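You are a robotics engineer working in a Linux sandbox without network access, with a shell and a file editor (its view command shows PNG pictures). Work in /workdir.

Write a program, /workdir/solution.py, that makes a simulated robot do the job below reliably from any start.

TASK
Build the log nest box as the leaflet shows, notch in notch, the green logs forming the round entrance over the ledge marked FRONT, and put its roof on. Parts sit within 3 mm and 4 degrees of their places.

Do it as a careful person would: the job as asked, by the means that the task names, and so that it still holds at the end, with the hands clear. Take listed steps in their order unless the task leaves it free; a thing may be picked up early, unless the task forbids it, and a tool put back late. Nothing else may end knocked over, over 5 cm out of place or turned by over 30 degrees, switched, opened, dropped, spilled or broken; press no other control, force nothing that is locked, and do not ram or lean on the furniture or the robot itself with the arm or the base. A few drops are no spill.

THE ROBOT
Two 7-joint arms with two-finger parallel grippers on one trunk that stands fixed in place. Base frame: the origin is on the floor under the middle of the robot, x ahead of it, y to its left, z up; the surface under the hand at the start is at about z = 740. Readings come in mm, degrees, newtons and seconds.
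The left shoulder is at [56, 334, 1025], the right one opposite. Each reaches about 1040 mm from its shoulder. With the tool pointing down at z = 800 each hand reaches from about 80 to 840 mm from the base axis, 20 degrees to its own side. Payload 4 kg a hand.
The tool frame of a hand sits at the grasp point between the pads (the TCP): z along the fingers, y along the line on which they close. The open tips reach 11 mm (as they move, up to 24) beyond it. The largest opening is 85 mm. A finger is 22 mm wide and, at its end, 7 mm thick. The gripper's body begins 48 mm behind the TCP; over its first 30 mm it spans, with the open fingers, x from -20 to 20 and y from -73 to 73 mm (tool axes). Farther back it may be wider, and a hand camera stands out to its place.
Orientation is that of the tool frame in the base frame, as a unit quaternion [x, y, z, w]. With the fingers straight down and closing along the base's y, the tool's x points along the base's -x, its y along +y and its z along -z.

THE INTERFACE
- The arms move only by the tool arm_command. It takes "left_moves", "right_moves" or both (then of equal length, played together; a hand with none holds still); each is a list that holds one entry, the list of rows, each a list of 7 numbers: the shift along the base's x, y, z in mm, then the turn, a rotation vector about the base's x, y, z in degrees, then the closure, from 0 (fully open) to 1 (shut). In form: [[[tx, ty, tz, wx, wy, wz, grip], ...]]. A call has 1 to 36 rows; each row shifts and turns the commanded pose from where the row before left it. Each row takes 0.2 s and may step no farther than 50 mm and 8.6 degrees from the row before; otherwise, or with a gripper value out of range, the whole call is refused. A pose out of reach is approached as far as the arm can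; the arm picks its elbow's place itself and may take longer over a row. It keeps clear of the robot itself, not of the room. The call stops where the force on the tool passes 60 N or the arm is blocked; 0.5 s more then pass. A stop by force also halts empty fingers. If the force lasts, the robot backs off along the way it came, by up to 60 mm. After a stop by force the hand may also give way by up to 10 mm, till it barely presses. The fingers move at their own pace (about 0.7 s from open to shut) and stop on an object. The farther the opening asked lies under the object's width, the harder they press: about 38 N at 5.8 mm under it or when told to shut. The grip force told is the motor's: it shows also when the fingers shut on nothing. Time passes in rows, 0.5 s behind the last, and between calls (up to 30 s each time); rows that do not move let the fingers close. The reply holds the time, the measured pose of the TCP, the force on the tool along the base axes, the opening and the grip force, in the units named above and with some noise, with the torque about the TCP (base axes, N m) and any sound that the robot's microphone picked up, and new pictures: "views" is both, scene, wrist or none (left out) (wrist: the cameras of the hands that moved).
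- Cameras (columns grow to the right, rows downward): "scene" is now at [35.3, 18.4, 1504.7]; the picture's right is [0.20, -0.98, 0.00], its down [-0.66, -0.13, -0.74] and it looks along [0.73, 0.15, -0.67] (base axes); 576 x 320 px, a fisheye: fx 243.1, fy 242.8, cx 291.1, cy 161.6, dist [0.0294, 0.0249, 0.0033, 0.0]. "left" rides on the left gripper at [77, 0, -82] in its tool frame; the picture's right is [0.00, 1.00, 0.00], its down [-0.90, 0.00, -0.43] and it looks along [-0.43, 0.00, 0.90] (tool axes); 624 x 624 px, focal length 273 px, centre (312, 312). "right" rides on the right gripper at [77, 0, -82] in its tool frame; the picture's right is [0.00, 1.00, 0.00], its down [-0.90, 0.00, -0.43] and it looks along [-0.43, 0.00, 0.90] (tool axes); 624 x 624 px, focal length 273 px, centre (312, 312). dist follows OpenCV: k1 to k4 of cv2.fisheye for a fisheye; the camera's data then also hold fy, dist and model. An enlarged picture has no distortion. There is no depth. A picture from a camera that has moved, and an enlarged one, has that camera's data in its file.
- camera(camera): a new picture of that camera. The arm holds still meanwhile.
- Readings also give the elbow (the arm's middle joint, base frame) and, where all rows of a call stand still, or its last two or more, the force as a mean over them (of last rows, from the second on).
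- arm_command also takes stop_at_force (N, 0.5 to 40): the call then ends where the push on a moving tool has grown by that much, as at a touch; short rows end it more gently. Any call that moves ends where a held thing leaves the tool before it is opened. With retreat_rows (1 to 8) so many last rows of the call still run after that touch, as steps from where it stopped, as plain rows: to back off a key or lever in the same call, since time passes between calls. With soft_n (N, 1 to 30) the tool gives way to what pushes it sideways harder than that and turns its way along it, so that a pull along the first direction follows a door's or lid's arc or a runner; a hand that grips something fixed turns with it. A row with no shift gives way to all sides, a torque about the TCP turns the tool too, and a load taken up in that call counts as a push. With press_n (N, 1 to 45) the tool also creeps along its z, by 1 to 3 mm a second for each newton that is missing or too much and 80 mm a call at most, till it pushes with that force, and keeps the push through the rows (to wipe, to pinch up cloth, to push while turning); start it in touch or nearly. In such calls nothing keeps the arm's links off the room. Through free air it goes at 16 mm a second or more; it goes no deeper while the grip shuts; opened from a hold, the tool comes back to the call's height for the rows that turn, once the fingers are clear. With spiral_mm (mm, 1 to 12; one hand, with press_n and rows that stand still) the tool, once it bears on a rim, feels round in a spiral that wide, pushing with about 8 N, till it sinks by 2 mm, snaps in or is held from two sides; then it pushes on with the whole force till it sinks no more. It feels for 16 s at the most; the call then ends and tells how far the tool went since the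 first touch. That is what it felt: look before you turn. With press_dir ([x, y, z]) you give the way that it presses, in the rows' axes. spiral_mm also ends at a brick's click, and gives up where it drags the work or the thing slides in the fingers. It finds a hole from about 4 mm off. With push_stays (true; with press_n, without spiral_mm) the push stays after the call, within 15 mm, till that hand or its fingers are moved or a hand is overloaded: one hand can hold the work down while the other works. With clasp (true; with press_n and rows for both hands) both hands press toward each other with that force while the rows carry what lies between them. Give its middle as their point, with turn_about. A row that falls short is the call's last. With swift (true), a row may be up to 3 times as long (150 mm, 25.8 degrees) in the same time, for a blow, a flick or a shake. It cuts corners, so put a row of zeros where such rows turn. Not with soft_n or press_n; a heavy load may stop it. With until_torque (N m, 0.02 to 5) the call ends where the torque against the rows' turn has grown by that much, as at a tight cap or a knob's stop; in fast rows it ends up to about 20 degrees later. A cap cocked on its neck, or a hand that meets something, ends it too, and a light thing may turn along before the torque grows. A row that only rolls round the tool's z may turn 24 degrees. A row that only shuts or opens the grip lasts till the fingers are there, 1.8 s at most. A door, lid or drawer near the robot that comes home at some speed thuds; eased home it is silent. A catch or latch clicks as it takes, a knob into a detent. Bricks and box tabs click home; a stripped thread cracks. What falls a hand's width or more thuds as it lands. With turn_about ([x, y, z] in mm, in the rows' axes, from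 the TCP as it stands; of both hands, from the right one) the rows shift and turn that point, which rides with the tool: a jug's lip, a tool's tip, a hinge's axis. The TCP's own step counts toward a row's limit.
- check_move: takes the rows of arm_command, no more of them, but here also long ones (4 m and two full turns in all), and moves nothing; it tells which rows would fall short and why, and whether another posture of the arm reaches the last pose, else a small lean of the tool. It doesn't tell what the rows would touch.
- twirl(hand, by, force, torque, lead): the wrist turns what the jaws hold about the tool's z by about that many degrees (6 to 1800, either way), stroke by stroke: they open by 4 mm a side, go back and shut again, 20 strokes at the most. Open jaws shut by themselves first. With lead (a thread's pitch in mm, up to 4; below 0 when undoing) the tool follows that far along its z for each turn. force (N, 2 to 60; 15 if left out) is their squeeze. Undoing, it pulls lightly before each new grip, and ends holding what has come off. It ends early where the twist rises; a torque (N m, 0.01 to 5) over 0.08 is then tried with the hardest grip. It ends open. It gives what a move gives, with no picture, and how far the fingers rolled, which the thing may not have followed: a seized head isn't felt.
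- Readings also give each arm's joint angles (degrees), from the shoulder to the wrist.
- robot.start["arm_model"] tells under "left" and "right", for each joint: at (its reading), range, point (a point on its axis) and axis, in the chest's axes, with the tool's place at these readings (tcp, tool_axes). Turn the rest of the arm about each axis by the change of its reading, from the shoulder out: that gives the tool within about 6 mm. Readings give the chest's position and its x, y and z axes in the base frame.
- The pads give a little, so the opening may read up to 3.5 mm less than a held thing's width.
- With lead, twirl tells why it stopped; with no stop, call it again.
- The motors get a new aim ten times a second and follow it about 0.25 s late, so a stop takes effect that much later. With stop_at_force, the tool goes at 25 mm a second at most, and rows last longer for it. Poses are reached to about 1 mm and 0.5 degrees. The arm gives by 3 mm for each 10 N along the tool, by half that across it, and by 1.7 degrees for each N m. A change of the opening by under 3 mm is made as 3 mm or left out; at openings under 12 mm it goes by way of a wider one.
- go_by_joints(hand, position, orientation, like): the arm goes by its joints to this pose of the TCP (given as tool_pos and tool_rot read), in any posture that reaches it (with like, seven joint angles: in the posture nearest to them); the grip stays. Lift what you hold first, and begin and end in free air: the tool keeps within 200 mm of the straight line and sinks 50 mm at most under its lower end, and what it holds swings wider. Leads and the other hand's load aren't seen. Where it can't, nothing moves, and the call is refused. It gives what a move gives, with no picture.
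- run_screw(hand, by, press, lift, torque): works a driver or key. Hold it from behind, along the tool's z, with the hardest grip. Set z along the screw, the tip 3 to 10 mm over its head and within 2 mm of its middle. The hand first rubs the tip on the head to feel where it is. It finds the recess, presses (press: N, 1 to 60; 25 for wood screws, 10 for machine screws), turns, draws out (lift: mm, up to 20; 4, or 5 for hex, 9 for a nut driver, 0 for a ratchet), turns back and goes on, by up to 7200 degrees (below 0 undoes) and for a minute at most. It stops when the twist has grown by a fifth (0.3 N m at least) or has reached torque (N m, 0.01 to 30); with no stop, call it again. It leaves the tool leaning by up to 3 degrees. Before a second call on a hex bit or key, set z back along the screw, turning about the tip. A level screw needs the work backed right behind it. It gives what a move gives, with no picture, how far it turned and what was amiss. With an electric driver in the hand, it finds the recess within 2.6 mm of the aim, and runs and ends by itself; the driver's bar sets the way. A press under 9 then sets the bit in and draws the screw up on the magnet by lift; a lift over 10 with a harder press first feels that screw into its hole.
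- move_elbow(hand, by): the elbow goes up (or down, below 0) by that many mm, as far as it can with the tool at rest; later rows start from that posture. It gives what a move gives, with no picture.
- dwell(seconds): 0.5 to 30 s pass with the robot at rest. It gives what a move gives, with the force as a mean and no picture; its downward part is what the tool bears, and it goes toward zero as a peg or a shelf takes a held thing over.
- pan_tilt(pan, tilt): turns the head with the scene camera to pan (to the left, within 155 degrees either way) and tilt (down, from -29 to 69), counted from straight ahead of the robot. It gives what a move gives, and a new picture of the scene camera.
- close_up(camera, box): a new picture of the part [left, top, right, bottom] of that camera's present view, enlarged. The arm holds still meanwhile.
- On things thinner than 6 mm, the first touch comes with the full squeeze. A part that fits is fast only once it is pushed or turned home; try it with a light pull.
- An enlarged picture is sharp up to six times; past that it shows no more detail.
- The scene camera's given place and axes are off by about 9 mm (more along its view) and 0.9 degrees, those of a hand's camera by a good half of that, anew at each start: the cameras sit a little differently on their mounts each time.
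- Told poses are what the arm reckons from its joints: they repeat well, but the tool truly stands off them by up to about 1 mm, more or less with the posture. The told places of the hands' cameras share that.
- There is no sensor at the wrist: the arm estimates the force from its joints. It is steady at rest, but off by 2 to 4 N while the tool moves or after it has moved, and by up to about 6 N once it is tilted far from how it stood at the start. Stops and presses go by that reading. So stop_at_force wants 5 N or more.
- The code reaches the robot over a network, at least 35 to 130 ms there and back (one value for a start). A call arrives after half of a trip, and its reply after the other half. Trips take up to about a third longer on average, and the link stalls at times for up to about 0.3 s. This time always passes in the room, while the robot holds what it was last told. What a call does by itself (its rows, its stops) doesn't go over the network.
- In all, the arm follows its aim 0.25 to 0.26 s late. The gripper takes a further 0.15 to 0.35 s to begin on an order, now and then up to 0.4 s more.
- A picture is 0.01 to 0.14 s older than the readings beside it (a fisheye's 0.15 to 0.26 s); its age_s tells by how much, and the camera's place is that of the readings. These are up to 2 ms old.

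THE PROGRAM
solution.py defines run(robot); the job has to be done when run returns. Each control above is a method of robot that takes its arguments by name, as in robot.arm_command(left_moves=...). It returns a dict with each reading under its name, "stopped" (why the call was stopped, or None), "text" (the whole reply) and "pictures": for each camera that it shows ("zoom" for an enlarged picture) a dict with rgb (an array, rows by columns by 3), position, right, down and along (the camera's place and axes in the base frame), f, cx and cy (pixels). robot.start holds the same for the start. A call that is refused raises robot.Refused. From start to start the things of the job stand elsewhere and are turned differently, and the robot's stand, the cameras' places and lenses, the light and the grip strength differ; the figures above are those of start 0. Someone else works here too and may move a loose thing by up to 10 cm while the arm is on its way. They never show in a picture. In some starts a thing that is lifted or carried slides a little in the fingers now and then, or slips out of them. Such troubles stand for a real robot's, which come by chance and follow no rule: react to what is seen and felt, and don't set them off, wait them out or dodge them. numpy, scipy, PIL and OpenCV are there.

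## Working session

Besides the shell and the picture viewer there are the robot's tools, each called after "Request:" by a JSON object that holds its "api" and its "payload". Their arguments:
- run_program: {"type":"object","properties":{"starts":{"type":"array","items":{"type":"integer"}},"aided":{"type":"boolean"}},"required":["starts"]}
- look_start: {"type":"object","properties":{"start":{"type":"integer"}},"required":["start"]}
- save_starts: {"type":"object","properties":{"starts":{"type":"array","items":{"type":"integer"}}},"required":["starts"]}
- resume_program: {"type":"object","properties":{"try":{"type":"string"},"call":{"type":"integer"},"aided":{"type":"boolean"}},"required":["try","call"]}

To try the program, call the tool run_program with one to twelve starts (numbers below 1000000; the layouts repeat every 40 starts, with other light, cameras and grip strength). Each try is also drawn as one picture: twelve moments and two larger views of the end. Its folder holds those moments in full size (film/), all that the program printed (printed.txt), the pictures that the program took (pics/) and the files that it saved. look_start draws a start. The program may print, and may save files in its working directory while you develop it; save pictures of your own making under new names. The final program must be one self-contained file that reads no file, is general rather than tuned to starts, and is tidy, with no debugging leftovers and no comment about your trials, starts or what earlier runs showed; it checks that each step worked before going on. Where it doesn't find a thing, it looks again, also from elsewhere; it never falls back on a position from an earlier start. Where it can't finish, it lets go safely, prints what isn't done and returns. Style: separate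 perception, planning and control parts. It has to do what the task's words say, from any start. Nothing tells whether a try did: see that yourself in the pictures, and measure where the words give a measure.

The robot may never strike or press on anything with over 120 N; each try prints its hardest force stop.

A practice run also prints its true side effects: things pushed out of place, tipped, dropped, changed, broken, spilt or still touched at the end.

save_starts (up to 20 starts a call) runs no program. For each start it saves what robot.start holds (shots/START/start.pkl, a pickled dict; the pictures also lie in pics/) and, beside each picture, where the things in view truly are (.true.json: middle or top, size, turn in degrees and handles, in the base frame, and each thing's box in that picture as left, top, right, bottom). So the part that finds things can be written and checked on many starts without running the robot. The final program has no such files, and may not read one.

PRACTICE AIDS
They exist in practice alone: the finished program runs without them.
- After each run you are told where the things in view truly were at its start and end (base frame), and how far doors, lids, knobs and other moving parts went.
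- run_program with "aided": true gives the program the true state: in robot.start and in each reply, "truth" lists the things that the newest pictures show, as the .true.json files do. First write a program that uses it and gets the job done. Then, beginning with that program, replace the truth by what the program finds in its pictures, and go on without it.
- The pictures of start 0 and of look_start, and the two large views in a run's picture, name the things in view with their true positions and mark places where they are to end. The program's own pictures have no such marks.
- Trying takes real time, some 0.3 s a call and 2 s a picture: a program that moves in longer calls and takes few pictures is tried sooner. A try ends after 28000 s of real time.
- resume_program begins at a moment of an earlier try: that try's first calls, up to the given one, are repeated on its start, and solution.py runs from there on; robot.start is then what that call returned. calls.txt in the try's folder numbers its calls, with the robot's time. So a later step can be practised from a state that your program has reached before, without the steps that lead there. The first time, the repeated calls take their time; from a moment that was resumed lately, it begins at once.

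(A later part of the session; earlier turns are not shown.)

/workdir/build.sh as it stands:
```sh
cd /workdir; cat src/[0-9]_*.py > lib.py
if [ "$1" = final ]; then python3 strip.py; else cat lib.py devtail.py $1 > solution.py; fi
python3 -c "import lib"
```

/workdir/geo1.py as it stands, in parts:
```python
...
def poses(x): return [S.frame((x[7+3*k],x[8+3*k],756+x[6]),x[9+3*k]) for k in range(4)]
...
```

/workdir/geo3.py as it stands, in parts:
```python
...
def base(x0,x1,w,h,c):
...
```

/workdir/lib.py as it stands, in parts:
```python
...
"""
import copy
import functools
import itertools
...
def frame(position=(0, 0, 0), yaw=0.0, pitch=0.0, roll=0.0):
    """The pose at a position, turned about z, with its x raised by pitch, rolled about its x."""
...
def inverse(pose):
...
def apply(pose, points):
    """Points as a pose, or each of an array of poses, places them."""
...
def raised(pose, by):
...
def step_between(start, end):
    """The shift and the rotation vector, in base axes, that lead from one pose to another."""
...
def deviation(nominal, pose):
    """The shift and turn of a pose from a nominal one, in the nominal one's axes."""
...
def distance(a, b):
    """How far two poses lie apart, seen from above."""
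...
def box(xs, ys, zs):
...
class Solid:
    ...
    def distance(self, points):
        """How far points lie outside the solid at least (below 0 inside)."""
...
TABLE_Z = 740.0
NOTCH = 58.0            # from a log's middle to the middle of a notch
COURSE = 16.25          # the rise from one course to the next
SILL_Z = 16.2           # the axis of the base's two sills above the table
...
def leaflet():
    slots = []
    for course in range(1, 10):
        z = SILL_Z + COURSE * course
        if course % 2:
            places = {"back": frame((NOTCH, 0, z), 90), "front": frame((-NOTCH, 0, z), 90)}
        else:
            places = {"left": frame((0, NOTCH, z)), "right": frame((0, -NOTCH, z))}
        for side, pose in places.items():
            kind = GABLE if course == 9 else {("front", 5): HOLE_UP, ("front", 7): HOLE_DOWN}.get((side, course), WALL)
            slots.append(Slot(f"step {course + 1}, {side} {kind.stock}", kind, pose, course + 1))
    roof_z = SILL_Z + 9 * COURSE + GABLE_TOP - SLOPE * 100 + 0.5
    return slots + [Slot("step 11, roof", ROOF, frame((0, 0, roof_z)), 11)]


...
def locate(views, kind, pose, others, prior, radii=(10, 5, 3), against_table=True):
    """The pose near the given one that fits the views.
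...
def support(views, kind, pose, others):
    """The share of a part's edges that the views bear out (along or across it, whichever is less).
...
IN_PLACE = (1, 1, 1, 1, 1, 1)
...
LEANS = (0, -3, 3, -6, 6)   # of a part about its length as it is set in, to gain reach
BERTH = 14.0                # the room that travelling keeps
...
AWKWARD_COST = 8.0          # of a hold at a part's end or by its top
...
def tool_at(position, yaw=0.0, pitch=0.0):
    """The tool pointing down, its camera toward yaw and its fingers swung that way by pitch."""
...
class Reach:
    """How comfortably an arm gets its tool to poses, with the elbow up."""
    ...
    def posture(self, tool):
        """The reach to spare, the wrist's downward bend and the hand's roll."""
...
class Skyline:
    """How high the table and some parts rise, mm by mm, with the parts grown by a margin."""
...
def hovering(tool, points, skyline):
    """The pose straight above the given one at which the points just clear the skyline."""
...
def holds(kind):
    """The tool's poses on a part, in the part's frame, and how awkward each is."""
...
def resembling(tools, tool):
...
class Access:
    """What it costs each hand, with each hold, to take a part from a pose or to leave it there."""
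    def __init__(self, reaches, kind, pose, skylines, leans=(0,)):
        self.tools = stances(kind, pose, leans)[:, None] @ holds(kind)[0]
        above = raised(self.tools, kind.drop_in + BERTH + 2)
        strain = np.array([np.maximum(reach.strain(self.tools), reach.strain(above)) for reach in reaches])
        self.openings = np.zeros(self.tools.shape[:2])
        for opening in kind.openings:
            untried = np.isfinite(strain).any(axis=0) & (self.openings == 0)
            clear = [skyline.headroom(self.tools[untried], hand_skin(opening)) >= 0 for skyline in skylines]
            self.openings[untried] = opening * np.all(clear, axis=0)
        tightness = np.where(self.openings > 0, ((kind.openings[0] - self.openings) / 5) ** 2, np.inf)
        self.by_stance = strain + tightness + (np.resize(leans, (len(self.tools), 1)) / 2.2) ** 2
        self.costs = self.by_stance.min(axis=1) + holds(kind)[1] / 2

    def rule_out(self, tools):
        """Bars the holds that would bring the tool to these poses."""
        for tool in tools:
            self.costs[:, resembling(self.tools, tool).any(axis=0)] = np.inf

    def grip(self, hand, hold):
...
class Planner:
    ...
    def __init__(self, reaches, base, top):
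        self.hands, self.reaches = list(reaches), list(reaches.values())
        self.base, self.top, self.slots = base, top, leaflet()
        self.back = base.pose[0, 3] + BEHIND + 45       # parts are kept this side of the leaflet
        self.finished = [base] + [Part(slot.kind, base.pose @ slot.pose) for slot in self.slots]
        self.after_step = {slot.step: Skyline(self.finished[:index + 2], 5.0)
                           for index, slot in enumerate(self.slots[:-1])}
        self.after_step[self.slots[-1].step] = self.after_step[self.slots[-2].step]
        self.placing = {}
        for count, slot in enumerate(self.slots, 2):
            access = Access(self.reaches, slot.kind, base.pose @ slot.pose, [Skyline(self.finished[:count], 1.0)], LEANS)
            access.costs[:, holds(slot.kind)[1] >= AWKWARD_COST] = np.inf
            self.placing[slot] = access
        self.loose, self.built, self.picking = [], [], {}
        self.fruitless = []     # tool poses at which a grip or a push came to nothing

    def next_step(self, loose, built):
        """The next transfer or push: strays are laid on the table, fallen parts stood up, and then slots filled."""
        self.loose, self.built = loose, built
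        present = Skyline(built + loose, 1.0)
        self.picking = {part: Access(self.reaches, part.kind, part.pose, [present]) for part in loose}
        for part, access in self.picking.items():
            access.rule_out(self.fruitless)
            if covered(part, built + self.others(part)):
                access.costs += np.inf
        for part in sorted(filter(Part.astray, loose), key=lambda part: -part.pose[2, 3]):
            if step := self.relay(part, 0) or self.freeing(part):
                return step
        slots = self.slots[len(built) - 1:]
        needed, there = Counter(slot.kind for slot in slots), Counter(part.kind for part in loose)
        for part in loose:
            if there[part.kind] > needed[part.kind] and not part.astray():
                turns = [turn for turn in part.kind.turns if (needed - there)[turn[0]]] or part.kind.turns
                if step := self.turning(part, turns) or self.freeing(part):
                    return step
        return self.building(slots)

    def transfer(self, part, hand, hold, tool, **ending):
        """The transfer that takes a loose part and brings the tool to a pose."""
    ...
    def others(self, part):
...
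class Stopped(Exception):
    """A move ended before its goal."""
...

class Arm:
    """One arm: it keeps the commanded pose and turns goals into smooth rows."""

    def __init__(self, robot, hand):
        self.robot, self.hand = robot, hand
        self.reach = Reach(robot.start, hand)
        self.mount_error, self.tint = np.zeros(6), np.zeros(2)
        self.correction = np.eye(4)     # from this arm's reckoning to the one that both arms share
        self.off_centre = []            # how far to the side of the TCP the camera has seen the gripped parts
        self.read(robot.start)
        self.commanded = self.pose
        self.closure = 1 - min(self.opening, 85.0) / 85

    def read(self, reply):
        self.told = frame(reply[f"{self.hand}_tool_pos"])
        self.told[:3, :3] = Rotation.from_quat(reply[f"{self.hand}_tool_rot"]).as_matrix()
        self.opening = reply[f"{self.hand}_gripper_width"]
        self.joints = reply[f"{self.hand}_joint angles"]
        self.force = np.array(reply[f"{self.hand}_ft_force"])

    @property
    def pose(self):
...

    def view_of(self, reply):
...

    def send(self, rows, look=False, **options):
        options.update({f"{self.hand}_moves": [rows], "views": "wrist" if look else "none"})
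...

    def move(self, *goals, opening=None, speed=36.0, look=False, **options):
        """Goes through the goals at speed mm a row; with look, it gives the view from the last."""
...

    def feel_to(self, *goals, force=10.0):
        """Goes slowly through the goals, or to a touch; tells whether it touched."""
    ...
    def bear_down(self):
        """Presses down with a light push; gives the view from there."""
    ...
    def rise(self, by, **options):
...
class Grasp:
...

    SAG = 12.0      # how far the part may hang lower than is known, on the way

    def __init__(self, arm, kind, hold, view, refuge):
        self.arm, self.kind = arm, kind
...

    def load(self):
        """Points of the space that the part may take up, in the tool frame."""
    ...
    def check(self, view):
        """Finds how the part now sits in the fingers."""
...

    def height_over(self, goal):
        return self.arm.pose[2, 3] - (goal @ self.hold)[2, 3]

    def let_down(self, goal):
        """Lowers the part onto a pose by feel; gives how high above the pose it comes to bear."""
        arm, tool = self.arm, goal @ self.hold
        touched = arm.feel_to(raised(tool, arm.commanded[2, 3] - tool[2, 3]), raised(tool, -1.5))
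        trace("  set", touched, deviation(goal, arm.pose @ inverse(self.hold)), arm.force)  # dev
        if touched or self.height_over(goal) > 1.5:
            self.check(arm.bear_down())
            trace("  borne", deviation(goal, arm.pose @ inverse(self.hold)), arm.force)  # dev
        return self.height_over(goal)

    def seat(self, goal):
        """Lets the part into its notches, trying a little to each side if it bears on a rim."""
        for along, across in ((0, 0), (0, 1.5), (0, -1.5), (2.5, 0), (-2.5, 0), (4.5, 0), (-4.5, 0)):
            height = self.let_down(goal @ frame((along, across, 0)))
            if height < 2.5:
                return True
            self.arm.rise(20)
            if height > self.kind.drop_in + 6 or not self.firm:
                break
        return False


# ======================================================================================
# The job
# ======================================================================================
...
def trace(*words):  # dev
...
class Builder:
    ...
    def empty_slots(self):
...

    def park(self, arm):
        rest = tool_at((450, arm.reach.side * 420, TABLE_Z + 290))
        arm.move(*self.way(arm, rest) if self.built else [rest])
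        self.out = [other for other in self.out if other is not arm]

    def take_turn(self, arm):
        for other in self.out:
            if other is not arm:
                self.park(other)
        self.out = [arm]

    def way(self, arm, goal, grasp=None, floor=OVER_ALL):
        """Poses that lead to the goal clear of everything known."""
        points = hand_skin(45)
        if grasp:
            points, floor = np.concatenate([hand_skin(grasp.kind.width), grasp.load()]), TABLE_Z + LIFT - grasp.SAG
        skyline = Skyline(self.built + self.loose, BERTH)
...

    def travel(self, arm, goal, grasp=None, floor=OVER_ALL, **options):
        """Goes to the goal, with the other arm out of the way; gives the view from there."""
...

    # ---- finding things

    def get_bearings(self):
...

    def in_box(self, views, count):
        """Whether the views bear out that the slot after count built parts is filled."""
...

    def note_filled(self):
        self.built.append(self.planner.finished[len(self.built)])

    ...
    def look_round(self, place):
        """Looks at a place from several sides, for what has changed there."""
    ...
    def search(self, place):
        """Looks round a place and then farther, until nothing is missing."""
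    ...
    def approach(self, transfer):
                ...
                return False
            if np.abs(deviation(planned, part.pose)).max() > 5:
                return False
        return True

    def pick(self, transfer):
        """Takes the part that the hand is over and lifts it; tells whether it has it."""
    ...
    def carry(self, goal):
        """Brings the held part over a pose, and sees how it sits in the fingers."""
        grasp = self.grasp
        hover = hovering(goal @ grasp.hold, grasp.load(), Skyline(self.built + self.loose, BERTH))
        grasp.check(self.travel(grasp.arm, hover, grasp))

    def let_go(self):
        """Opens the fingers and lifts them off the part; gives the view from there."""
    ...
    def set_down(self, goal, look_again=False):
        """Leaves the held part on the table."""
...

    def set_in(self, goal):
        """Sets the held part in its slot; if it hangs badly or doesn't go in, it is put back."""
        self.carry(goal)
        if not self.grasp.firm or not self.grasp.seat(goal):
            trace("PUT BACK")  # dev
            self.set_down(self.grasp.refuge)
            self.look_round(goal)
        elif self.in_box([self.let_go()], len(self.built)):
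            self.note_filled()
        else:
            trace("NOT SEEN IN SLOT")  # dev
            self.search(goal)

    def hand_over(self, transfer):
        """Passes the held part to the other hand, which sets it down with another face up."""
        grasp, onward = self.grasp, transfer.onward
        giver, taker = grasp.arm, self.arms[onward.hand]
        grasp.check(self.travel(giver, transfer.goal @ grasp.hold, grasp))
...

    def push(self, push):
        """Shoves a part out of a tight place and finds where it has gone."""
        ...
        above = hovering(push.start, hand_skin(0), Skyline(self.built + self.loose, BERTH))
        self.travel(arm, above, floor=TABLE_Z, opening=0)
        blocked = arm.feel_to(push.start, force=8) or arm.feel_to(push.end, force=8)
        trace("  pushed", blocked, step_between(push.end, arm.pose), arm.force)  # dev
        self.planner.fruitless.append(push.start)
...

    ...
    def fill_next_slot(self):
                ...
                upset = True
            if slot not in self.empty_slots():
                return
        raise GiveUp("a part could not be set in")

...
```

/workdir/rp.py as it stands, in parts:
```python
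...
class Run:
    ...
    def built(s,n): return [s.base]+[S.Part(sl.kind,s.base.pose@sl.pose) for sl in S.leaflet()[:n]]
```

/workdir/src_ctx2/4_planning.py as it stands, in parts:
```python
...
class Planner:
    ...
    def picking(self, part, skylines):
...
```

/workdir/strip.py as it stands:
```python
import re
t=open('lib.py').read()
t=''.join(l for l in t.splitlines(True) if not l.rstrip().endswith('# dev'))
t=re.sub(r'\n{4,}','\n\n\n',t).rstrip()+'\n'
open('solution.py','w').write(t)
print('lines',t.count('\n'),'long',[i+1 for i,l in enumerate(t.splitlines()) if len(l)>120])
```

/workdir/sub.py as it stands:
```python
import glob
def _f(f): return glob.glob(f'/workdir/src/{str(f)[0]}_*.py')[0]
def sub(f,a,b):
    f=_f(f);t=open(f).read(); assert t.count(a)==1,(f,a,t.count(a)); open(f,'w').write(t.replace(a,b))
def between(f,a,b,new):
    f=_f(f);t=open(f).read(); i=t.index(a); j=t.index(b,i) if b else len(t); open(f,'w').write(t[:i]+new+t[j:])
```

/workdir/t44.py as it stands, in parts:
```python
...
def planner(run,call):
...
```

```bash
cd /workdir && python3 - <<'E'
import pickle,glob,numpy as np,lib as S
np.set_printoptions(suppress=True,precision=1,linewidth=200)
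for d,a,b in (('020_start95',50,56),('020_start95',190,203),('021_start94',289,295)):
    L=pickle.load(open(f'runs/{d}/log.pkl','rb'))
    for i in range(a,b):
        n,kw,r=L[i]
        h='left' if 'left_moves' in kw else 'right'
        rows=np.array(kw[h+'_moves'][0])
        print(i,len(rows),rows[:,:3].sum(0),{k:v for k,v in kw.items() if 'moves' not in k},r[h+'_tool_pos'],r[h+'_ft_force'],r[h+'_gripper_width'],r['time_s'],r['stopped'])
E
sed -n '52,54p' runs/020_start95/calls.txt | cut -c1-300; ls runs/020_start95
```

```text
50 7 [ -51.3 -152.1   28.7] {'views': 'wrist'} [662.9, 158.4, 847.2] [-0.3, 1.0, -1.7] 20.1 164.4 None
51 12 [  0.3   0.1 -43. ] {'stop_at_force': 10.0, 'views': 'none'} [663.8, 158.2, 810.7] [0.2, 1.3, -1.4] 20.1 167.6 stopped in row 12 (left hand): the force on the tool changed by as much as was asked; the commanded pose now lies on the row's line, as far along as the tool got
52 8 [0. 0. 0.] {'press_n': 14.0, 'press_dir': [0, 0, -1], 'views': 'wrist'} [663.7, 158.2, 805.4] [-5.2, 0.9, 12.7] 20.1 169.8 None
53 1 [0. 0. 0.] {'views': 'none'} [663.5, 158.3, 805.4] [0.4, 0.4, 0.2] 36.0 172.0 None
54 6 [ 0.  0. 50.] {'views': 'wrist'} [663.4, 158.4, 846.1] [1.0, -0.5, -2.3] 36.0 173.8 None
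55 9 [-137.1  143.8   21.5] {'views': 'wrist'} [526.5, 301.9, 867.4] [0.9, 1.4, -1.4] 36.0 176.7 None
190 20 [-66.4 460.9 142.2] {'views': 'wrist'} [608.6, 95.5, 980.3] [-0.2, -1.1, -1.9] 20.1 503.0 None
191 12 [ -0.5   0.2 -43.1] {'stop_at_force': 10.0, 'views': 'none'} [608.4, 94.9, 947.3] [0.0, -0.4, -0.6] 20.1 506.2 stopped in row 12 (right hand): the force on the tool changed by as much as was asked; the commanded pose now lies on the row's line, as far along as the tool got
192 8 [0. 0. 0.] {'press_n': 14.0, 'press_dir': [0, 0, -1], 'views': 'wrist'} [608.5, 95.6, 947.0] [-0.9, -1.6, 13.6] 20.1 508.4 None
193 4 [ 0.  0. 20.] {'views': 'none'} [608.6, 95.2, 955.4] [0.2, -1.3, -0.9] 20.1 509.8 None
194 7 [ -2.4  -0.  -18.2] {'stop_at_force': 10.0, 'views': 'none'} [606.2, 94.9, 943.4] [-0.5, -1.1, -0.1] 20.1 512.2 stopped in row 7 (right hand): the force on the tool changed by as much as was asked; the commanded pose now lies on the row's line, as far along as the tool got
195 8 [0. 0. 0.] {'press_n': 14.0, 'press_dir': [0, 0, -1], 'views': 'wrist'} [606.4, 95.5, 943.0] [-0.6, -2.5, 13.4] 20.1 514.3 None
196 4 [ 0.  0. 20.] {'views': 'none'} [605.4, 95.2, 951.0] [-0.9, -1.1, -1.9] 20.1 515.8 None
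197 7 [  3.8   1.3 -14.1] {'stop_at_force': 10.0, 'views': 'none'} [609.2, 97.5, 945.0] [-0.3, -0.2, -2.1] 20.1 517.9 stopped in row 7 (right hand): the force on the tool changed by as much as was asked; the commanded pose now lies on the row's line, as far along as the tool got
198 8 [0. 0. 0.] {'press_n': 14.0, 'press_dir': [0, 0, -1], 'views': 'wrist'} [609.3, 98.0, 942.5] [-3.1, -1.1, 13.5] 20.1 520.0 None
199 4 [ 0.  0. 20.] {'views': 'none'} [610.2, 96.7, 949.6] [-0.1, 0.1, -2.2] 20.1 521.5 None
200 6 [ -2.5   1.1 -12.9] {'stop_at_force': 10.0, 'views': 'none'} [607.4, 97.2, 938.2] [-0.5, -2.8, 1.0] 20.1 523.3 None
201 1 [0. 0. 0.] {'views': 'none'} [607.2, 97.6, 936.8] [-0.4, -0.1, -0.9] 36.0 524.5 None
202 6 [ 0.  0. 50.] {'views': 'wrist'} [607.2, 98.3, 986.7] [0.8, -1.0, -0.9] 36.0 526.2 None
289 15 [ 54.9 181.6 110.4] {'views': 'wrist'} [604.9, -20.3, 928.6] [-1.0, -1.9, -2.2] 20.1 769.4 None
290 12 [ -0.4  -0.4 -43.5] {'stop_at_force': 10.0, 'views': 'none'} [604.9, -22.2, 893.6] [-1.9, -2.2, 0.8] 20.1 772.6 stopped in row 12 (left hand): the force on the tool changed by as much as was asked; the commanded pose now lies on the row's line, as far along as the tool got
291 8 [0. 0. 0.] {'press_n': 14.0, 'press_dir': [0, 0, -1], 'views': 'wrist'} [605.0, -22.4, 889.0] [-2.3, -2.2, 13.1] 20.1 774.8 None
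292 1 [0. 0. 0.] {'views': 'none'} [604.9, -22.3, 889.3] [-1.8, -1.8, -0.8] 35.6 776.9 None
293 6 [ 0.  0. 50.] {'views': 'wrist'} [604.3, -21.5, 928.6] [0.7, -1.0, -2.7] 35.6 778.6 None
294 16 [-80.7 384.5 -61. ] {'views': 'wrist'} [523.4, 363.7, 867.1] [1.0, -0.2, 0.2] 35.6 782.6 None
52 169.8 s arm_command
53 172.0 s arm_command
54 173.8 s arm_command
calls.txt
film
film.png
log.pkl
pics
printed.txt
solution.py
states.pkl
trace.txt
```

```bash
cd /workdir
python3 - <<'E'
from sub import *
sub(2,"COURSE = 16.25 ","COURSE = 16.3  ")
sub(2,"SLOPE * 100 + 0.5","SLOPE * 100")
between(5,"class Arm:","    def read(self",'''class Arm:
    """One arm: it keeps the commanded pose and turns goals into smooth rows."""

    PLAIN_POSTURE = [0, 15, 0, 95, 0, 72, 0]    # joint angles from which all of the table is within their ranges

    def __init__(self, robot, hand):
        self.robot, self.hand = robot, hand
        self.reach = Reach(robot.start, hand)
        self.mount_error, self.tint = np.zeros(6), np.zeros(2)
        self.correction = np.eye(4)     # from this arm's reckoning to the one that both arms share
        self.off_centre = []            # how far to the side of the TCP the camera has seen the gripped parts
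        self.read(robot.start)
        self.commanded = self.pose
        self.closure = 1 - min(self.opening, 85.0) / 85

''')
between(5,"    def send(self","    def move(self",'''    def order(self, control, **arguments):
        """Runs one of the robot's controls to its end."""
        try:
            reply = control(**arguments)
        except self.robot.Refused as refusal:
            self.commanded = self.pose
            raise Stopped(str(refusal)) from refusal
        self.read(reply)
        if reply["stopped"]:
            self.commanded = self.pose
            raise (Dropped if "left the tool" in reply["stopped"] else Stopped)(reply["stopped"])
        return reply

    def send(self, rows, look=False, **options):
        options.update({f"{self.hand}_moves": [rows], "views": "wrist" if look else "none"})
        reply = self.order(self.robot.arm_command, **options)
        return self.view_of(reply) if look else None

    def flipped(self):
        """Whether the shoulder or the wrist has turned over, so that joints would run into their stops."""
        return min(self.joints[1], self.joints[5]) < 0 or np.abs(self.joints[:5:2]).max() > 150

    def unflip(self, goal):
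        """Goes to a pose in free air in the plain posture, if it can."""
        with contextlib.suppress(Stopped):
            self.order(self.robot.go_by_joints, hand=self.hand, like=self.PLAIN_POSTURE, position=goal[:3, 3].tolist(),
                       orientation=Rotation.from_matrix(goal[:3, :3]).as_quat().tolist())
        self.commanded = self.pose
        trace("UNFLIP", self.hand, np.array(self.joints), step_between(goal, self.pose))  # dev

''')
sub(0,"import copy\n","import contextlib\nimport copy\n")
between(5,"    def height_over(self",None,'''    def height_over(self, goal):
        """How far the part's higher end is above where a pose would have it."""
        ends = box((-NOTCH, NOTCH), (0,), (0,))
        return (apply(self.arm.pose @ inverse(self.hold), ends) - apply(goal, ends))[:, 2].max()

    def let_down(self, goal):
        """Lowers the part onto a pose by feel; gives how high above the pose it comes to bear."""
        arm, tool = self.arm, goal @ self.hold
        touched = arm.feel_to(raised(tool, arm.commanded[2, 3] - tool[2, 3]), raised(tool, -1.5))
        trace("  set", touched, deviation(goal, arm.pose @ inverse(self.hold)), arm.force)  # dev
        if touched or self.height_over(goal) > self.SEATED:
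            self.check(arm.bear_down())
            trace("  borne", deviation(goal, arm.pose @ inverse(self.hold)), arm.force)  # dev
        return self.height_over(goal)

    def seat(self, goal):
        """Lets the part into its notches, trying a little to each side if it bears on a rim."""
        shifts = ((0, 0), (0, 1.5), (0, -1.5), (2.5, 0), (-2.5, 0), (4.5, 0), (-4.5, 0))
        for (along, across), limit in [(shift, self.SEATED) for shift in shifts] + [((0, 0), self.SEATED + 1)]:
            height = self.let_down(goal @ frame((along, across, 0)))
            if height < limit:
                return True
            self.arm.rise(28)
            if height > self.kind.drop_in + 6 or not self.firm:
                break
        return False
''')
sub(5,'''    SAG = 12.0      # how far the part may hang lower than is known, on the way
''','''    SAG = 12.0      # how far the part may hang lower than is known, on the way
    SEATED = 2.0    # a part that bears no higher than this above its place is in its notches
''')
between(6,"    def park(self","    def way(self",'''    def park(self, arm):
        """Takes an arm out of the way, and out of a flipped posture."""
        rest = tool_at((450, arm.reach.side * 420, TABLE_Z + 290))
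        arm.move(*self.way(arm, rest) if self.built else [rest])
        if arm.flipped():
            arm.unflip(rest)
        self.out = [other for other in self.out if other is not arm]

    def take_turn(self, arm):
        """Makes an arm the only one that is out over the table."""
        for other in self.out:
            if other is not arm or (arm.flipped() and not self.grasp):
                self.park(other)
        self.out = [arm]

''')
sub(6,'''    # ---- finding things
''','''    def check_over(self, arm, tool):
        """Makes sure that the hand has got over a pose; if it hasn't, the pose isn't planned again."""
        if distance(arm.pose, tool) > 12:
            self.planner.fruitless.append(tool)
            raise Stopped("the arm falls short")

    # ---- finding things
''')
between(6,"    def in_box(self","    def note_filled",'''    def in_box(self, views, count, least=0.4):
        """Whether the views bear out that the slot after count built parts is filled."""
        goal, below = self.planner.finished[count], self.built[:count]
        pose = locate(views, goal.kind, goal.pose, below, IN_PLACE, (4, 3), against_table=False)
        rating = support(views, goal.kind, pose, below + self.built[count + 1:]) or 0.0
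        trace("  check", deviation(goal.pose, pose), rating)  # dev
        return rating > least and (np.abs(deviation(goal.pose, pose)[2:5]) < (2.3, 4.5, 1.8)).all()

''')
sub(6,'''            if np.abs(deviation(planned, part.pose)).max() > 5:
                return False
        return True
''','''            if np.abs(deviation(planned, part.pose)).max() > 5:
                return False
        self.check_over(arm, planned @ transfer.hold)
        return True
''')
sub(6,'''        grasp = self.grasp
        hover = hovering(goal @ grasp.hold, grasp.load(), Skyline(self.built + self.loose, BERTH))
        grasp.check(self.travel(grasp.arm, hover, grasp))
''','''        grasp, tool = self.grasp, goal @ self.grasp.hold
        hover = hovering(tool, grasp.load(), Skyline(self.built + self.loose, BERTH))
        grasp.check(self.travel(grasp.arm, hover, grasp))
        self.check_over(grasp.arm, tool)
''')
between(6,"    def set_in(self","    def hand_over",'''    def set_in(self, goal):
        """Sets the held part in its slot and looks at it; if it hangs badly or doesn't go in, it is put back."""
        self.carry(goal)
        if self.grasp.firm and self.grasp.seat(goal):
            view = self.let_go()
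            self.note_filled()
            if not self.in_box([view], len(self.built) - 1, least=0.55):
                trace("NOT SEEN IN SLOT")  # dev
                self.search(goal)
        else:
            trace("PUT BACK")  # dev
            if self.grasp.firm:
                self.planner.fruitless.append(goal @ self.grasp.first_hold)
            self.set_down(self.grasp.refuge)
            self.look_round(goal)

''')
sub(6,'''        self.travel(arm, above, floor=TABLE_Z, opening=0)
''','''        self.travel(arm, above, floor=TABLE_Z, opening=0)
        self.check_over(arm, push.start)
''')
sub(4,'''        self.costs = self.by_stance.min(axis=1) + holds(kind)[1] / 2

    def rule_out(self, tools):
        """Bars the holds that would bring the tool to these poses."""
        for tool in tools:
            self.costs[:, resembling(self.tools, tool).any(axis=0)] = np.inf
''','''        self.costs = self.full_costs = self.by_stance.min(axis=1) + holds(kind)[1] / 2

    def rule_out(self, tools):
        """Bars the holds that would bring the tool to these poses, and no others."""
        barred = np.any([resembling(self.tools, tool).any(axis=0) for tool in tools], axis=0)
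        self.costs = np.where(barred, np.inf, self.full_costs)
''')
between(4,"        self.placing = {}\n","        self.loose, self.built, self.picking",'''        self.placing = {}
        for count, slot in enumerate(self.slots, 2):
            skyline = Skyline(self.finished[:count], 1.0)
            self.placing[slot] = Access(self.reaches, slot.kind, base.pose @ slot.pose, [skyline], LEANS)
            self.placing[slot].full_costs[:, holds(slot.kind)[1] >= AWKWARD_COST] = np.inf
''')
sub(4,"# tool poses at which a grip or a push came to nothing","# tool poses at which a grip, a push or a setting in came to nothing")
sub(4,'''        for part, access in self.picking.items():
            access.rule_out(self.fruitless)
            if covered''','''        for access in [*self.picking.values(), *self.placing.values()]:
            access.rule_out(self.fruitless)
        for part, access in self.picking.items():
            if covered''')
E
sh build.sh; grep -n "fruitless" lib.py
```

```text
1288:        self.fruitless = []     # tool poses at which a grip, a push or a setting in came to nothing
1296:            access.rule_out(self.fruitless)
1414:            usable += [~resembling(tools, tool) for tool in self.fruitless]
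1731:            self.planner.fruitless.append(tool)
1907:        self.planner.fruitless.append(tool)
1949:                self.planner.fruitless.append(goal @ self.grasp.first_hold)
1982:        self.planner.fruitless.append(push.start)
2023:            self.planner.fruitless.clear()
```

```bash
cd /workdir && python3 - <<'E'
from sub import *
sub(6,'''            if slot not in self.empty_slots():
                return
''','''            if not upset and slot not in self.empty_slots():
                return
''')
E
sh build.sh; df -h . | tail -1; du -sh runs; cat t57.py t60.py
```

```text
/dev/vda        252G  8.2G   73G  11% /
6.5G	runs
"""placement errors from aided runs"""
import sys,re,glob,pickle,numpy as np,lib as S
np.set_printoptions(suppress=True,precision=1,linewidth=220,floatmode='fixed',sign=' ')
slots={s.name:s for s in S.leaflet()}
def arr(t): return np.array(t.split(),float)
def tool(r,h):
    T=S.frame(r[h+'_tool_pos']);T[:3,:3]=S.Rotation.from_quat(r[h+'_tool_rot']).as_matrix();return T
def placements(d):
    L=pickle.load(open(d+'/log.pkl','rb'));st=pickle.load(open(d+'/states.pkl','rb'))[-1]
    base=st['bases']['left'];true=S.frame((round((base[0,3]-15)/50)*50+15,round(base[1,3]/50)*50,740));cur=None
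    for l in open(d+'/trace.txt'):
        m=re.match(r'(\d+) (step .*?) (wall|up|down|gable|roof) (left|right) \[',l)
        if m: cur=dict(slot=slots[m[2]],hand=m[4],kind=m[3],run=d,L=L,st=st,true=true,looks=[])
        elif re.match(r'\d+ (relay|TURN|PUSH)',l): cur=None
        m=re.match(r'(\d+) +look \S+ \[(.*?)\]',l)
        if m and cur: cur['looks'].append(arr(m[2]))
        m=re.match(r'(\d+) +set (\w+) \[(.*?)\]',l)
        if m and cur:
            c=int(m[1]);h=cur['hand'];goal=true@cur['slot'].pose;dev=arr(m[3]);R=goal[:3,:3]
            hov=max(i for i in range(c) if L[i][2]['pictures'])
            moved=R.T@(tool(L[hov][2],h)[:3,3]-tool(L[c][2],h)[:3,3])
            t=L[c][2].get('truth') or [];t=t['things'] if isinstance(t,dict) else t
            T=tool(L[c][2],h)
            t=min(t,key=lambda x:np.linalg.norm(np.array(x['centre'])-goal[:3,3]),default=None)
            if t and np.linalg.norm(np.array(t['centre'])-goal[:3,3])<25 and abs(dev[:2]).max()<5:
                e=R.T@(np.array(t['centre'])-goal[:3,3])-dev[:3]
                yield dict(cur,call=c,hover=hov,touched=m[2]=='True',dev=dev,hoverdev=dev[:3]+moved,err=e,R=R,yaw=S.heading(T),tool=T)
            cur=None
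if __name__=='__main__':
    A=[]
    for d in sorted(glob.glob(f'runs/{sys.argv[1]}*')):
        print(d)
        for p in placements(d):
            A.append(p);print(' ',p['slot'].name[5:20].ljust(15),p['hand'][0],f"{p['yaw']:4.0f}",'T' if p['touched'] else ' ','hover',(p['R']@p['hoverdev'])[:2],'set',(p['R']@p['dev'][:3])[:2],'bias',(p['R']@p['err'])[:2])
    for k in ('hoverdev','dev','err'): 
        v=np.array([p[k][:2] for p in A]);print(k,v.mean(0).round(2).tolist(),v.std(0).round(2).tolist())
from t57 import *
def truth(r):
    t=r.get('truth') or [];return t['things'] if isinstance(t,dict) else t
for d in sorted(glob.glob(f'runs/{sys.argv[1]}*')):
    P=list(placements(d));st=P[0]['st'];L=P[0]['L'];print(d,{h[0]:(b[:2,3]-P[0]['true'][:2,3]) for h,b in st['bases'].items()},{h[0]:c[0] for h,c in st['cal'].items()})
    for p in sorted(P,key=lambda p:(p['hand'],round(p['yaw']/90))):
        if p['kind'] in('gable','roof') or p['hand']!=sys.argv[2]: continue
        h=p['hand'];g=max(i for i in range(p['hover']) if L[i][2]['pictures'])
        o=[]
        for c in (g,p['call']):
            T=tool(L[c][2],h);t=min(truth(L[c][2]),key=lambda x:np.linalg.norm(np.array(x['centre'])-T[:3,3]+(0,0,15)))
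            a=S.frame(T[:3,3],S.heading(T));o.append(S.apply(S.inverse(a),t['centre']))
        T=tool(L[g][2],h)
        print('  ',h[0],f"{p['yaw']:4.0f} pitch {np.degrees(np.arcsin(T[2,0])):3.0f}",T[:2,3].round(),'looks',[x[:2] for x in p['looks'][-2:]].__repr__().replace('array',''),'true-told pick',o[0],'set',o[1])
```

Request:
{"api": "run_program", "payload": {"starts": [80,120,7,121,122,123,124,125], "aided": true}}

```text
start 80: the program ran to its end; ended at 643 s after 244 calls; force stops 0; side effects: none; picture: runs/024_start80/film.png
truly, at the start (base frame, mm): wall log middle [528.0, 248.0, 756.0], turned 4.0 degrees; wall log middle [531.0, 306.0, 756.0], turned -1.0 degrees; wall log middle [518.0, 360.0, 756.0], turned -10.0 degrees; wall log middle [516.0, 424.0, 756.0], turned 0.0 degrees; wall log middle [541.0, 468.0, 756.0], turned -3.0 degrees; wall log middle [515.0, 550.0, 756.0], turned 1.0 degrees; wall log middle [719.0, 229.0, 756.0], turned 11.0 degrees; wall log middle [716.0, 310.0, 756.0], turned 3.0 degrees; entrance log middle [556.0, -48.0, 756.0], turned -12.0 degrees; wall log middle [747.0, 368.0, 756.0], turned -2.0 degrees; wall log middle [711.0, 414.0, 756.0], turned 3.0 degrees; wall log middle [729.0, 465.0, 756.0], turned -2.0 degrees; entrance log middle [544.0, -110.0, 756.0], turned 0.0 degrees; wall log middle [777.0, 514.0, 756.0], turned 7.0 degrees; wall log middle [570.0, -156.0, 756.0], turned -7.0 degrees; wall log middle [573.0, -206.0, 756.0], turned -2.0 degrees
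truly, at the end (base frame, mm): wall log middle [608.0, 100.0, 772.0], turned 90.0 degrees; wall log middle [666.0, 42.0, 789.0], turned 0.0 degrees; wall log middle [667.0, 42.0, 821.0], turned 0.0 degrees; wall log middle [666.0, 159.0, 854.0], turned 0.0 degrees; wall log middle [665.0, 159.0, 886.0], turned -1.0 degrees; wall log middle [667.0, 158.0, 789.0], turned 0.0 degrees; entrance log middle [609.0, 100.0, 837.0], turned -90.0 degrees; wall log middle [667.0, 158.0, 821.0], turned 0.0 degrees; entrance log middle [608.0, 101.0, 870.0], turned 90.0 degrees; wall log middle [666.0, 43.0, 854.0], turned 0.0 degrees; wall log middle [608.0, 100.0, 805.0], turned 90.0 degrees; wall log middle [665.0, 43.0, 886.0], turned -1.0 degrees; gable middle [607.0, 102.0, 922.0], turned -90.0 degrees; gable middle [723.0, 101.0, 922.0], turned -90.0 degrees; nest box roof middle [665.0, 101.0, 940.0], turned -90.0 degrees

start 120: the program ran to its end; ended at 1214 s after 458 calls; force stops 0; side effects: none; picture: runs/024_start120/film.png
truly, at the start (base frame, mm): wall log middle [527.0, 248.0, 756.0], turned 4.0 degrees; wall log middle [531.0, 306.0, 756.0], turned -1.0 degrees; wall log middle [518.0, 360.0, 756.0], turned -10.0 degrees; wall log middle [516.0, 424.0, 756.0], turned 0.0 degrees; wall log middle [540.0, 468.0, 756.0], turned -3.0 degrees; wall log middle [515.0, 550.0, 756.0], turned 1.0 degrees; wall log middle [719.0, 229.0, 756.0], turned 11.0 degrees; wall log middle [716.0, 310.0, 756.0], turned 3.0 degrees; entrance log middle [556.0, -48.0, 756.0], turned -12.0 degrees; wall log middle [747.0, 369.0, 756.0], turned -2.0 degrees; wall log middle [711.0, 415.0, 756.0], turned 3.0 degrees; wall log middle [729.0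, 465.0, 756.0], turned -2.0 degrees; entrance log middle [544.0, -110.0, 756.0], turned 0.0 degrees; wall log middle [777.0, 515.0, 756.0], turned 7.0 degrees; wall log middle [570.0, -156.0, 756.0], turned -7.0 degrees; wall log middle [573.0, -205.0, 756.0], turned -2.0 degrees
truly, at the end (base frame, mm): wall log middle [607.0, 101.0, 772.0], turned 90.0 degrees; wall log middle [666.0, 159.0, 789.0], turned 0.0 degrees; wall log middle [666.0, 43.0, 789.0], turned 0.0 degrees; wall log middle [666.0, 159.0, 821.0], turned 0.0 degrees; wall log middle [664.0, 158.0, 886.0], turned 1.0 degrees; wall log middle [665.0, 43.0, 854.0], turned 0.0 degrees; entrance log middle [608.0, 101.0, 837.0], turned -90.0 degrees; wall log middle [666.0, 43.0, 821.0], turned 0.0 degrees; entrance log middle [606.0, 100.0, 870.0], turned 90.0 degrees; wall log middle [665.0, 159.0, 854.0], turned 0.0 degrees; wall log middle [608.0, 100.0, 805.0], turned 90.0 degrees; wall log middle [664.0, 42.0, 886.0], turned 1.0 degrees; gable middle [605.0, 99.0, 922.0], turned -90.0 degrees; gable middle [722.0, 100.0, 922.0], turned -90.0 degrees; nest box roof middle [665.0, 100.0, 940.0], turned -89.0 degrees

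start 7: the program ran to its end; ended at 774 s after 310 calls; force stops 0; side effects: none; picture: runs/024_start7/film.png
truly, at the start (base frame, mm): wall log middle [574.0, 53.0, 756.0], turned -5.0 degrees; wall log middle [576.0, 122.0, 756.0], turned 0.0 degrees; wall log middle [582.0, 171.0, 756.0], turned -2.0 degrees; wall log middle [599.0, 225.0, 756.0], turned 0.0 degrees; wall log middle [585.0, 263.0, 756.0], turned -1.0 degrees; wall log middle [662.0, 366.0, 756.0], turned 5.0 degrees; wall log middle [790.0, 35.0, 756.0], turned 3.0 degrees; wall log middle [771.0, 100.0, 756.0], turned 5.0 degrees; entrance log middle [695.0, -225.0, 756.0], turned 5.0 degrees; wall log middle [779.0, 172.0, 756.0], turned 1.0 degrees; wall log middle [791.0, 221.0, 756.0], turned -1.0 degrees; wall log middle [780.0, 263.0, 756.0], turned 1.0 degrees; entrance log middle [595.0, -281.0, 756.0], turned -6.0 degrees; wall log middle [729.0, 317.0, 756.0], turned 4.0 degrees; wall log middle [596.0, -361.0, 756.0], turned 10.0 degrees; wall log middle [585.0, -411.0, 756.0], turned 0.0 degrees
truly, at the end (base frame, mm): wall log middle [716.0, -160.0, 789.0], turned -1.0 degrees; wall log middle [716.0, -160.0, 821.0], turned -1.0 degrees; wall log middle [774.0, -102.0, 805.0], turned 90.0 degrees; wall log middle [775.0, -103.0, 837.0], turned 89.0 degrees; wall log middle [774.0, -103.0, 870.0], turned 89.0 degrees; wall log middle [774.0, -102.0, 772.0], turned 90.0 degrees; wall log middle [658.0, -101.0, 772.0], turned -90.0 degrees; entrance log middle [659.0, -102.0, 837.0], turned -91.0 degrees; wall log middle [658.0, -101.0, 805.0], turned -91.0 degrees; wall log middle [716.0, -45.0, 886.0], turned -1.0 degrees; entrance log middle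 [658.0, -102.0, 870.0], turned 89.0 degrees; wall log middle [715.0, -160.0, 854.0], turned 0.0 degrees; wall log middle [715.0, -161.0, 886.0], turned -1.0 degrees; gable middle [657.0, -102.0, 922.0], turned 90.0 degrees; nest box roof middle [715.0, -103.0, 940.0], turned -91.0 degrees

start 121: the program ran to its end; ended at 726 s after 268 calls; force stops 0; side effects: none; picture: runs/024_start121/film.png
truly, at the start (base frame, mm): wall log middle [529.0, 204.0, 756.0], turned 8.0 degrees; wall log middle [547.0, 260.0, 756.0], turned -1.0 degrees; wall log middle [531.0, 300.0, 756.0], turned -1.0 degrees; wall log middle [531.0, 349.0, 756.0], turned -171.0 degrees; wall log middle [543.0, 418.0, 756.0], turned 3.0 degrees; wall log middle [533.0, 490.0, 756.0], turned 14.0 degrees; wall log middle [717.0, 192.0, 756.0], turned -8.0 degrees; wall log middle [765.0, 268.0, 756.0], turned -1.0 degrees; entrance log middle [554.0, -70.0, 756.0], turned 7.0 degrees; wall log middle [725.0, 310.0, 756.0], turned 2.0 degrees; wall log middle [815.0, 373.0, 756.0], turned -1.0 degrees; wall log middle [729.0, 424.0, 756.0], turned -2.0 degrees; entrance log middle [535.0, -172.0, 756.0], turned -3.0 degrees; wall log middle [723.0, 504.0, 756.0], turned -22.0 degrees; wall log middle [527.0, -223.0, 756.0], turned -1.0 degrees; wall log middle [535.0, -261.0, 756.0], turned 0.0 degrees
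truly, at the end (base frame, mm): wall log middle [608.0, 50.0, 772.0], turned 90.0 degrees; wall log middle [666.0, -8.0, 854.0], turned -1.0 degrees; wall log middle [666.0, 108.0, 789.0], turned 180.0 degrees; wall log middle [608.0, 50.0, 805.0], turned -90.0 degrees; wall log middle [667.0, 108.0, 821.0], turned 0.0 degrees; entrance log middle [608.0, 50.0, 837.0], turned 90.0 degrees; wall log middle [666.0, 108.0, 854.0], turned -1.0 degrees; wall log middle [666.0, -8.0, 789.0], turned 0.0 degrees; entrance log middle [607.0, 50.0, 870.0], turned 90.0 degrees; wall log middle [665.0, -8.0, 821.0], turned 0.0 degrees; wall log middle [666.0, 108.0, 886.0], turned 0.0 degrees; wall log middle [666.0, -8.0, 886.0], turned 0.0 degrees; gable middle [724.0, 50.0, 922.0], turned -90.0 degrees; gable middle [608.0, 50.0, 922.0], turned 90.0 degrees; nest box roof middle [666.0, 50.0, 940.0], turned -90.0 degrees

start 122: the program ran to its end; ended at 517 s after 203 calls; force stops 0; side effects: none; picture: runs/024_start122/film.png
truly, at the start (base frame, mm): wall log middle [563.0, 194.0, 756.0], turned 0.0 degrees; wall log middle [586.0, 257.0, 756.0], turned -2.0 degrees; wall log middle [593.0, 313.0, 756.0], turned -1.0 degrees; wall log middle [591.0, 373.0, 756.0], turned 0.0 degrees; wall log middle [573.0, 422.0, 756.0], turned -5.0 degrees; wall log middle [593.0, 517.0, 756.0], turned 5.0 degrees; wall log middle [857.0, 192.0, 756.0], turned 0.0 degrees; wall log middle [797.0, 249.0, 756.0], turned 1.0 degrees; entrance log middle [561.0, -68.0, 756.0], turned -5.0 degrees; wall log middle [780.0, 299.0, 756.0], turned -8.0 degrees; wall log middle [780.0, 361.0, 756.0], turned -1.0 degrees; wall log middle [826.0, 411.0,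 756.0], turned -7.0 degrees; entrance log middle [564.0, -156.0, 756.0], turned 6.0 degrees; wall log middle [792.0, 490.0, 756.0], turned -10.0 degrees; wall log middle [580.0, -217.0, 756.0], turned -4.0 degrees; wall log middle [579.0, -277.0, 756.0], turned 4.0 degrees
truly, at the end (base frame, mm): wall log middle [658.0, 50.0, 772.0], turned -90.0 degrees; wall log middle [716.0, 108.0, 789.0], turned 0.0 degrees; wall log middle [658.0, 50.0, 805.0], turned -90.0 degrees; wall log middle [717.0, 108.0, 821.0], turned 0.0 degrees; wall log middle [716.0, 108.0, 854.0], turned 0.0 degrees; wall log middle [715.0, 108.0, 886.0], turned 0.0 degrees; wall log middle [716.0, -8.0, 789.0], turned 0.0 degrees; entrance log middle [658.0, 49.0, 837.0], turned 90.0 degrees; wall log middle [716.0, -8.0, 821.0], turned 0.0 degrees; wall log middle [716.0, -8.0, 854.0], turned 0.0 degrees; entrance log middle [658.0, 50.0, 870.0], turned -90.0 degrees; wall log middle [715.0, -8.0, 886.0], turned 0.0 degrees; gable middle [773.0, 50.0, 922.0], turned -90.0 degrees; gable middle [657.0, 49.0, 922.0], turned 90.0 degrees; nest box roof middle [716.0, 50.0, 940.0], turned -89.0 degrees

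start 123: the program ran to its end; ended at 638 s after 238 calls; force stops 0; side effects: none; picture: runs/024_start123/film.png
truly, at the start (base frame, mm): wall log middle [589.0, 153.0, 756.0], turned 1.0 degrees; wall log middle [584.0, 202.0, 756.0], turned -2.0 degrees; wall log middle [579.0, 270.0, 756.0], turned 1.0 degrees; wall log middle [585.0, 311.0, 756.0], turned 0.0 degrees; wall log middle [582.0, 366.0, 756.0], turned 1.0 degrees; wall log middle [560.0, 425.0, 756.0], turned -7.0 degrees; wall log middle [770.0, 143.0, 756.0], turned -15.0 degrees; wall log middle [780.0, 207.0, 756.0], turned -1.0 degrees; entrance log middle [641.0, -151.0, 756.0], turned -2.0 degrees; wall log middle [786.0, 257.0, 756.0], turned -3.0 degrees; wall log middle [782.0, 309.0, 756.0], turned 1.0 degrees; wall log middle [772.0, 363.0, 756.0], turned 3.0 degrees; entrance log middle [590.0, -211.0, 756.0], turned -12.0 degrees; wall log middle [819.0, 438.0, 756.0], turned -9.0 degrees; wall log middle [575.0, -266.0, 756.0], turned 0.0 degrees; wall log middle [586.0, -318.0, 756.0], turned 11.0 degrees
truly, at the end (base frame, mm): wall log middle [773.0, 0.0, 870.0], turned 90.0 degrees; wall log middle [716.0, 57.0, 886.0], turned 0.0 degrees; wall log middle [657.0, 0.0, 772.0], turned -90.0 degrees; wall log middle [715.0, -59.0, 789.0], turned 0.0 degrees; entrance log middle [658.0, 1.0, 837.0], turned 89.0 degrees; wall log middle [657.0, 0.0, 805.0], turned -90.0 degrees; wall log middle [715.0, -58.0, 821.0], turned 0.0 degrees; entrance log middle [657.0, 0.0, 870.0], turned -90.0 degrees; wall log middle [715.0, -58.0, 854.0], turned 0.0 degrees; wall log middle [716.0, -59.0, 886.0], turned 0.0 degrees; gable middle [659.0, 0.0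, 922.0], turned 90.0 degrees; nest box roof middle [716.0, -1.0, 940.0], turned -90.0 degrees

start 124: the program ran to its end; ended at 590 s after 228 calls; force stops 0; side effects: none; picture: runs/024_start124/film.png
truly, at the start (base frame, mm): wall log middle [547.0, 260.0, 756.0], turned -6.0 degrees; wall log middle [523.0, 317.0, 756.0], turned -2.0 degrees; wall log middle [517.0, 362.0, 756.0], turned 4.0 degrees; wall log middle [543.0, 421.0, 756.0], turned -1.0 degrees; wall log middle [533.0, 466.0, 756.0], turned -2.0 degrees; wall log middle [544.0, 550.0, 756.0], turned -9.0 degrees; wall log middle [734.0, 250.0, 756.0], turned 10.0 degrees; wall log middle [734.0, 312.0, 756.0], turned 0.0 degrees; entrance log middle [534.0, -54.0, 756.0], turned -6.0 degrees; wall log middle [714.0, 365.0, 756.0], turned -2.0 degrees; wall log middle [744.0, 417.0, 756.0], turned 5.0 degrees; wall log middle [726.0, 466.0, 756.0], turned -2.0 degrees; entrance log middle [535.0, -107.0, 756.0], turned -1.0 degrees; wall log middle [860.0, 516.0, 756.0], turned -2.0 degrees; wall log middle [512.0, -168.0, 756.0], turned 2.0 degrees; wall log middle [520.0, -229.0, 756.0], turned 4.0 degrees
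truly, at the end (base frame, mm): wall log middle [607.0, 100.0, 772.0], turned -90.0 degrees; wall log middle [607.0, 100.0, 805.0], turned -90.0 degrees; wall log middle [665.0, 42.0, 821.0], turned 0.0 degrees; wall log middle [666.0, 158.0, 854.0], turned 0.0 degrees; wall log middle [665.0, 157.0, 886.0], turned 0.0 degrees; wall log middle [665.0, 41.0, 886.0], turned 0.0 degrees; wall log middle [665.0, 158.0, 789.0], turned 0.0 degrees; entrance log middle [608.0, 100.0, 837.0], turned 90.0 degrees; wall log middle [665.0, 42.0, 789.0], turned 0.0 degrees; wall log middle [666.0, 42.0, 854.0], turned 0.0 degrees; entrance log middle [607.0, 99.0, 870.0], turned -90.0 degrees; wall log middle [666.0, 158.0, 821.0], turned 0.0 degrees; gable middle [606.0, 98.0, 922.0], turned 90.0 degrees; gable middle [723.0, 99.0, 922.0], turned -90.0 degrees; nest box roof middle [666.0, 99.0, 940.0], turned -90.0 degrees

start 125: the program ran to its end; ended at 638 s after 242 calls; force stops 0; side effects: none; picture: runs/024_start125/film.png
truly, at the start (base frame, mm): wall log middle [593.0, 118.0, 756.0], turned 0.0 degrees; wall log middle [585.0, 172.0, 756.0], turned 0.0 degrees; wall log middle [585.0, 209.0, 756.0], turned -1.0 degrees; wall log middle [560.0, 259.0, 756.0], turned 6.0 degrees; wall log middle [586.0, 308.0, 756.0], turned -3.0 degrees; wall log middle [595.0, 357.0, 756.0], turned 0.0 degrees; wall log middle [695.0, 69.0, 756.0], turned 5.0 degrees; wall log middle [787.0, 150.0, 756.0], turned 2.0 degrees; entrance log middle [602.0, -185.0, 756.0], turned -14.0 degrees; wall log middle [794.0, 206.0, 756.0], turned -2.0 degrees; wall log middle [841.0, 267.0, 756.0], turned -2.0 degrees; wall log middle [788.0, 322.0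, 756.0], turned 3.0 degrees; entrance log middle [585.0, -257.0, 756.0], turned -1.0 degrees; wall log middle [815.0, 382.0, 756.0], turned -9.0 degrees; wall log middle [564.0, -301.0, 756.0], turned -5.0 degrees; wall log middle [576.0, -374.0, 756.0], turned 1.0 degrees
truly, at the end (base frame, mm): wall log middle [715.0, -109.0, 789.0], turned 0.0 degrees; wall log middle [715.0, -108.0, 854.0], turned 0.0 degrees; wall log middle [773.0, -50.0, 870.0], turned 90.0 degrees; wall log middle [714.0, 8.0, 886.0], turned 0.0 degrees; wall log middle [772.0, -50.0, 837.0], turned 90.0 degrees; entrance log middle [656.0, -50.0, 837.0], turned -90.0 degrees; wall log middle [657.0, -50.0, 772.0], turned -90.0 degrees; entrance log middle [657.0, -50.0, 870.0], turned 90.0 degrees; wall log middle [714.0, -108.0, 821.0], turned 1.0 degrees; wall log middle [657.0, -51.0, 805.0], turned 90.0 degrees; wall log middle [715.0, -108.0, 886.0], turned 0.0 degrees; gable middle [656.0, -49.0, 922.0], turned 90.0 degrees; nest box roof middle [716.0, -49.0, 940.0], turned -90.0 degrees
```

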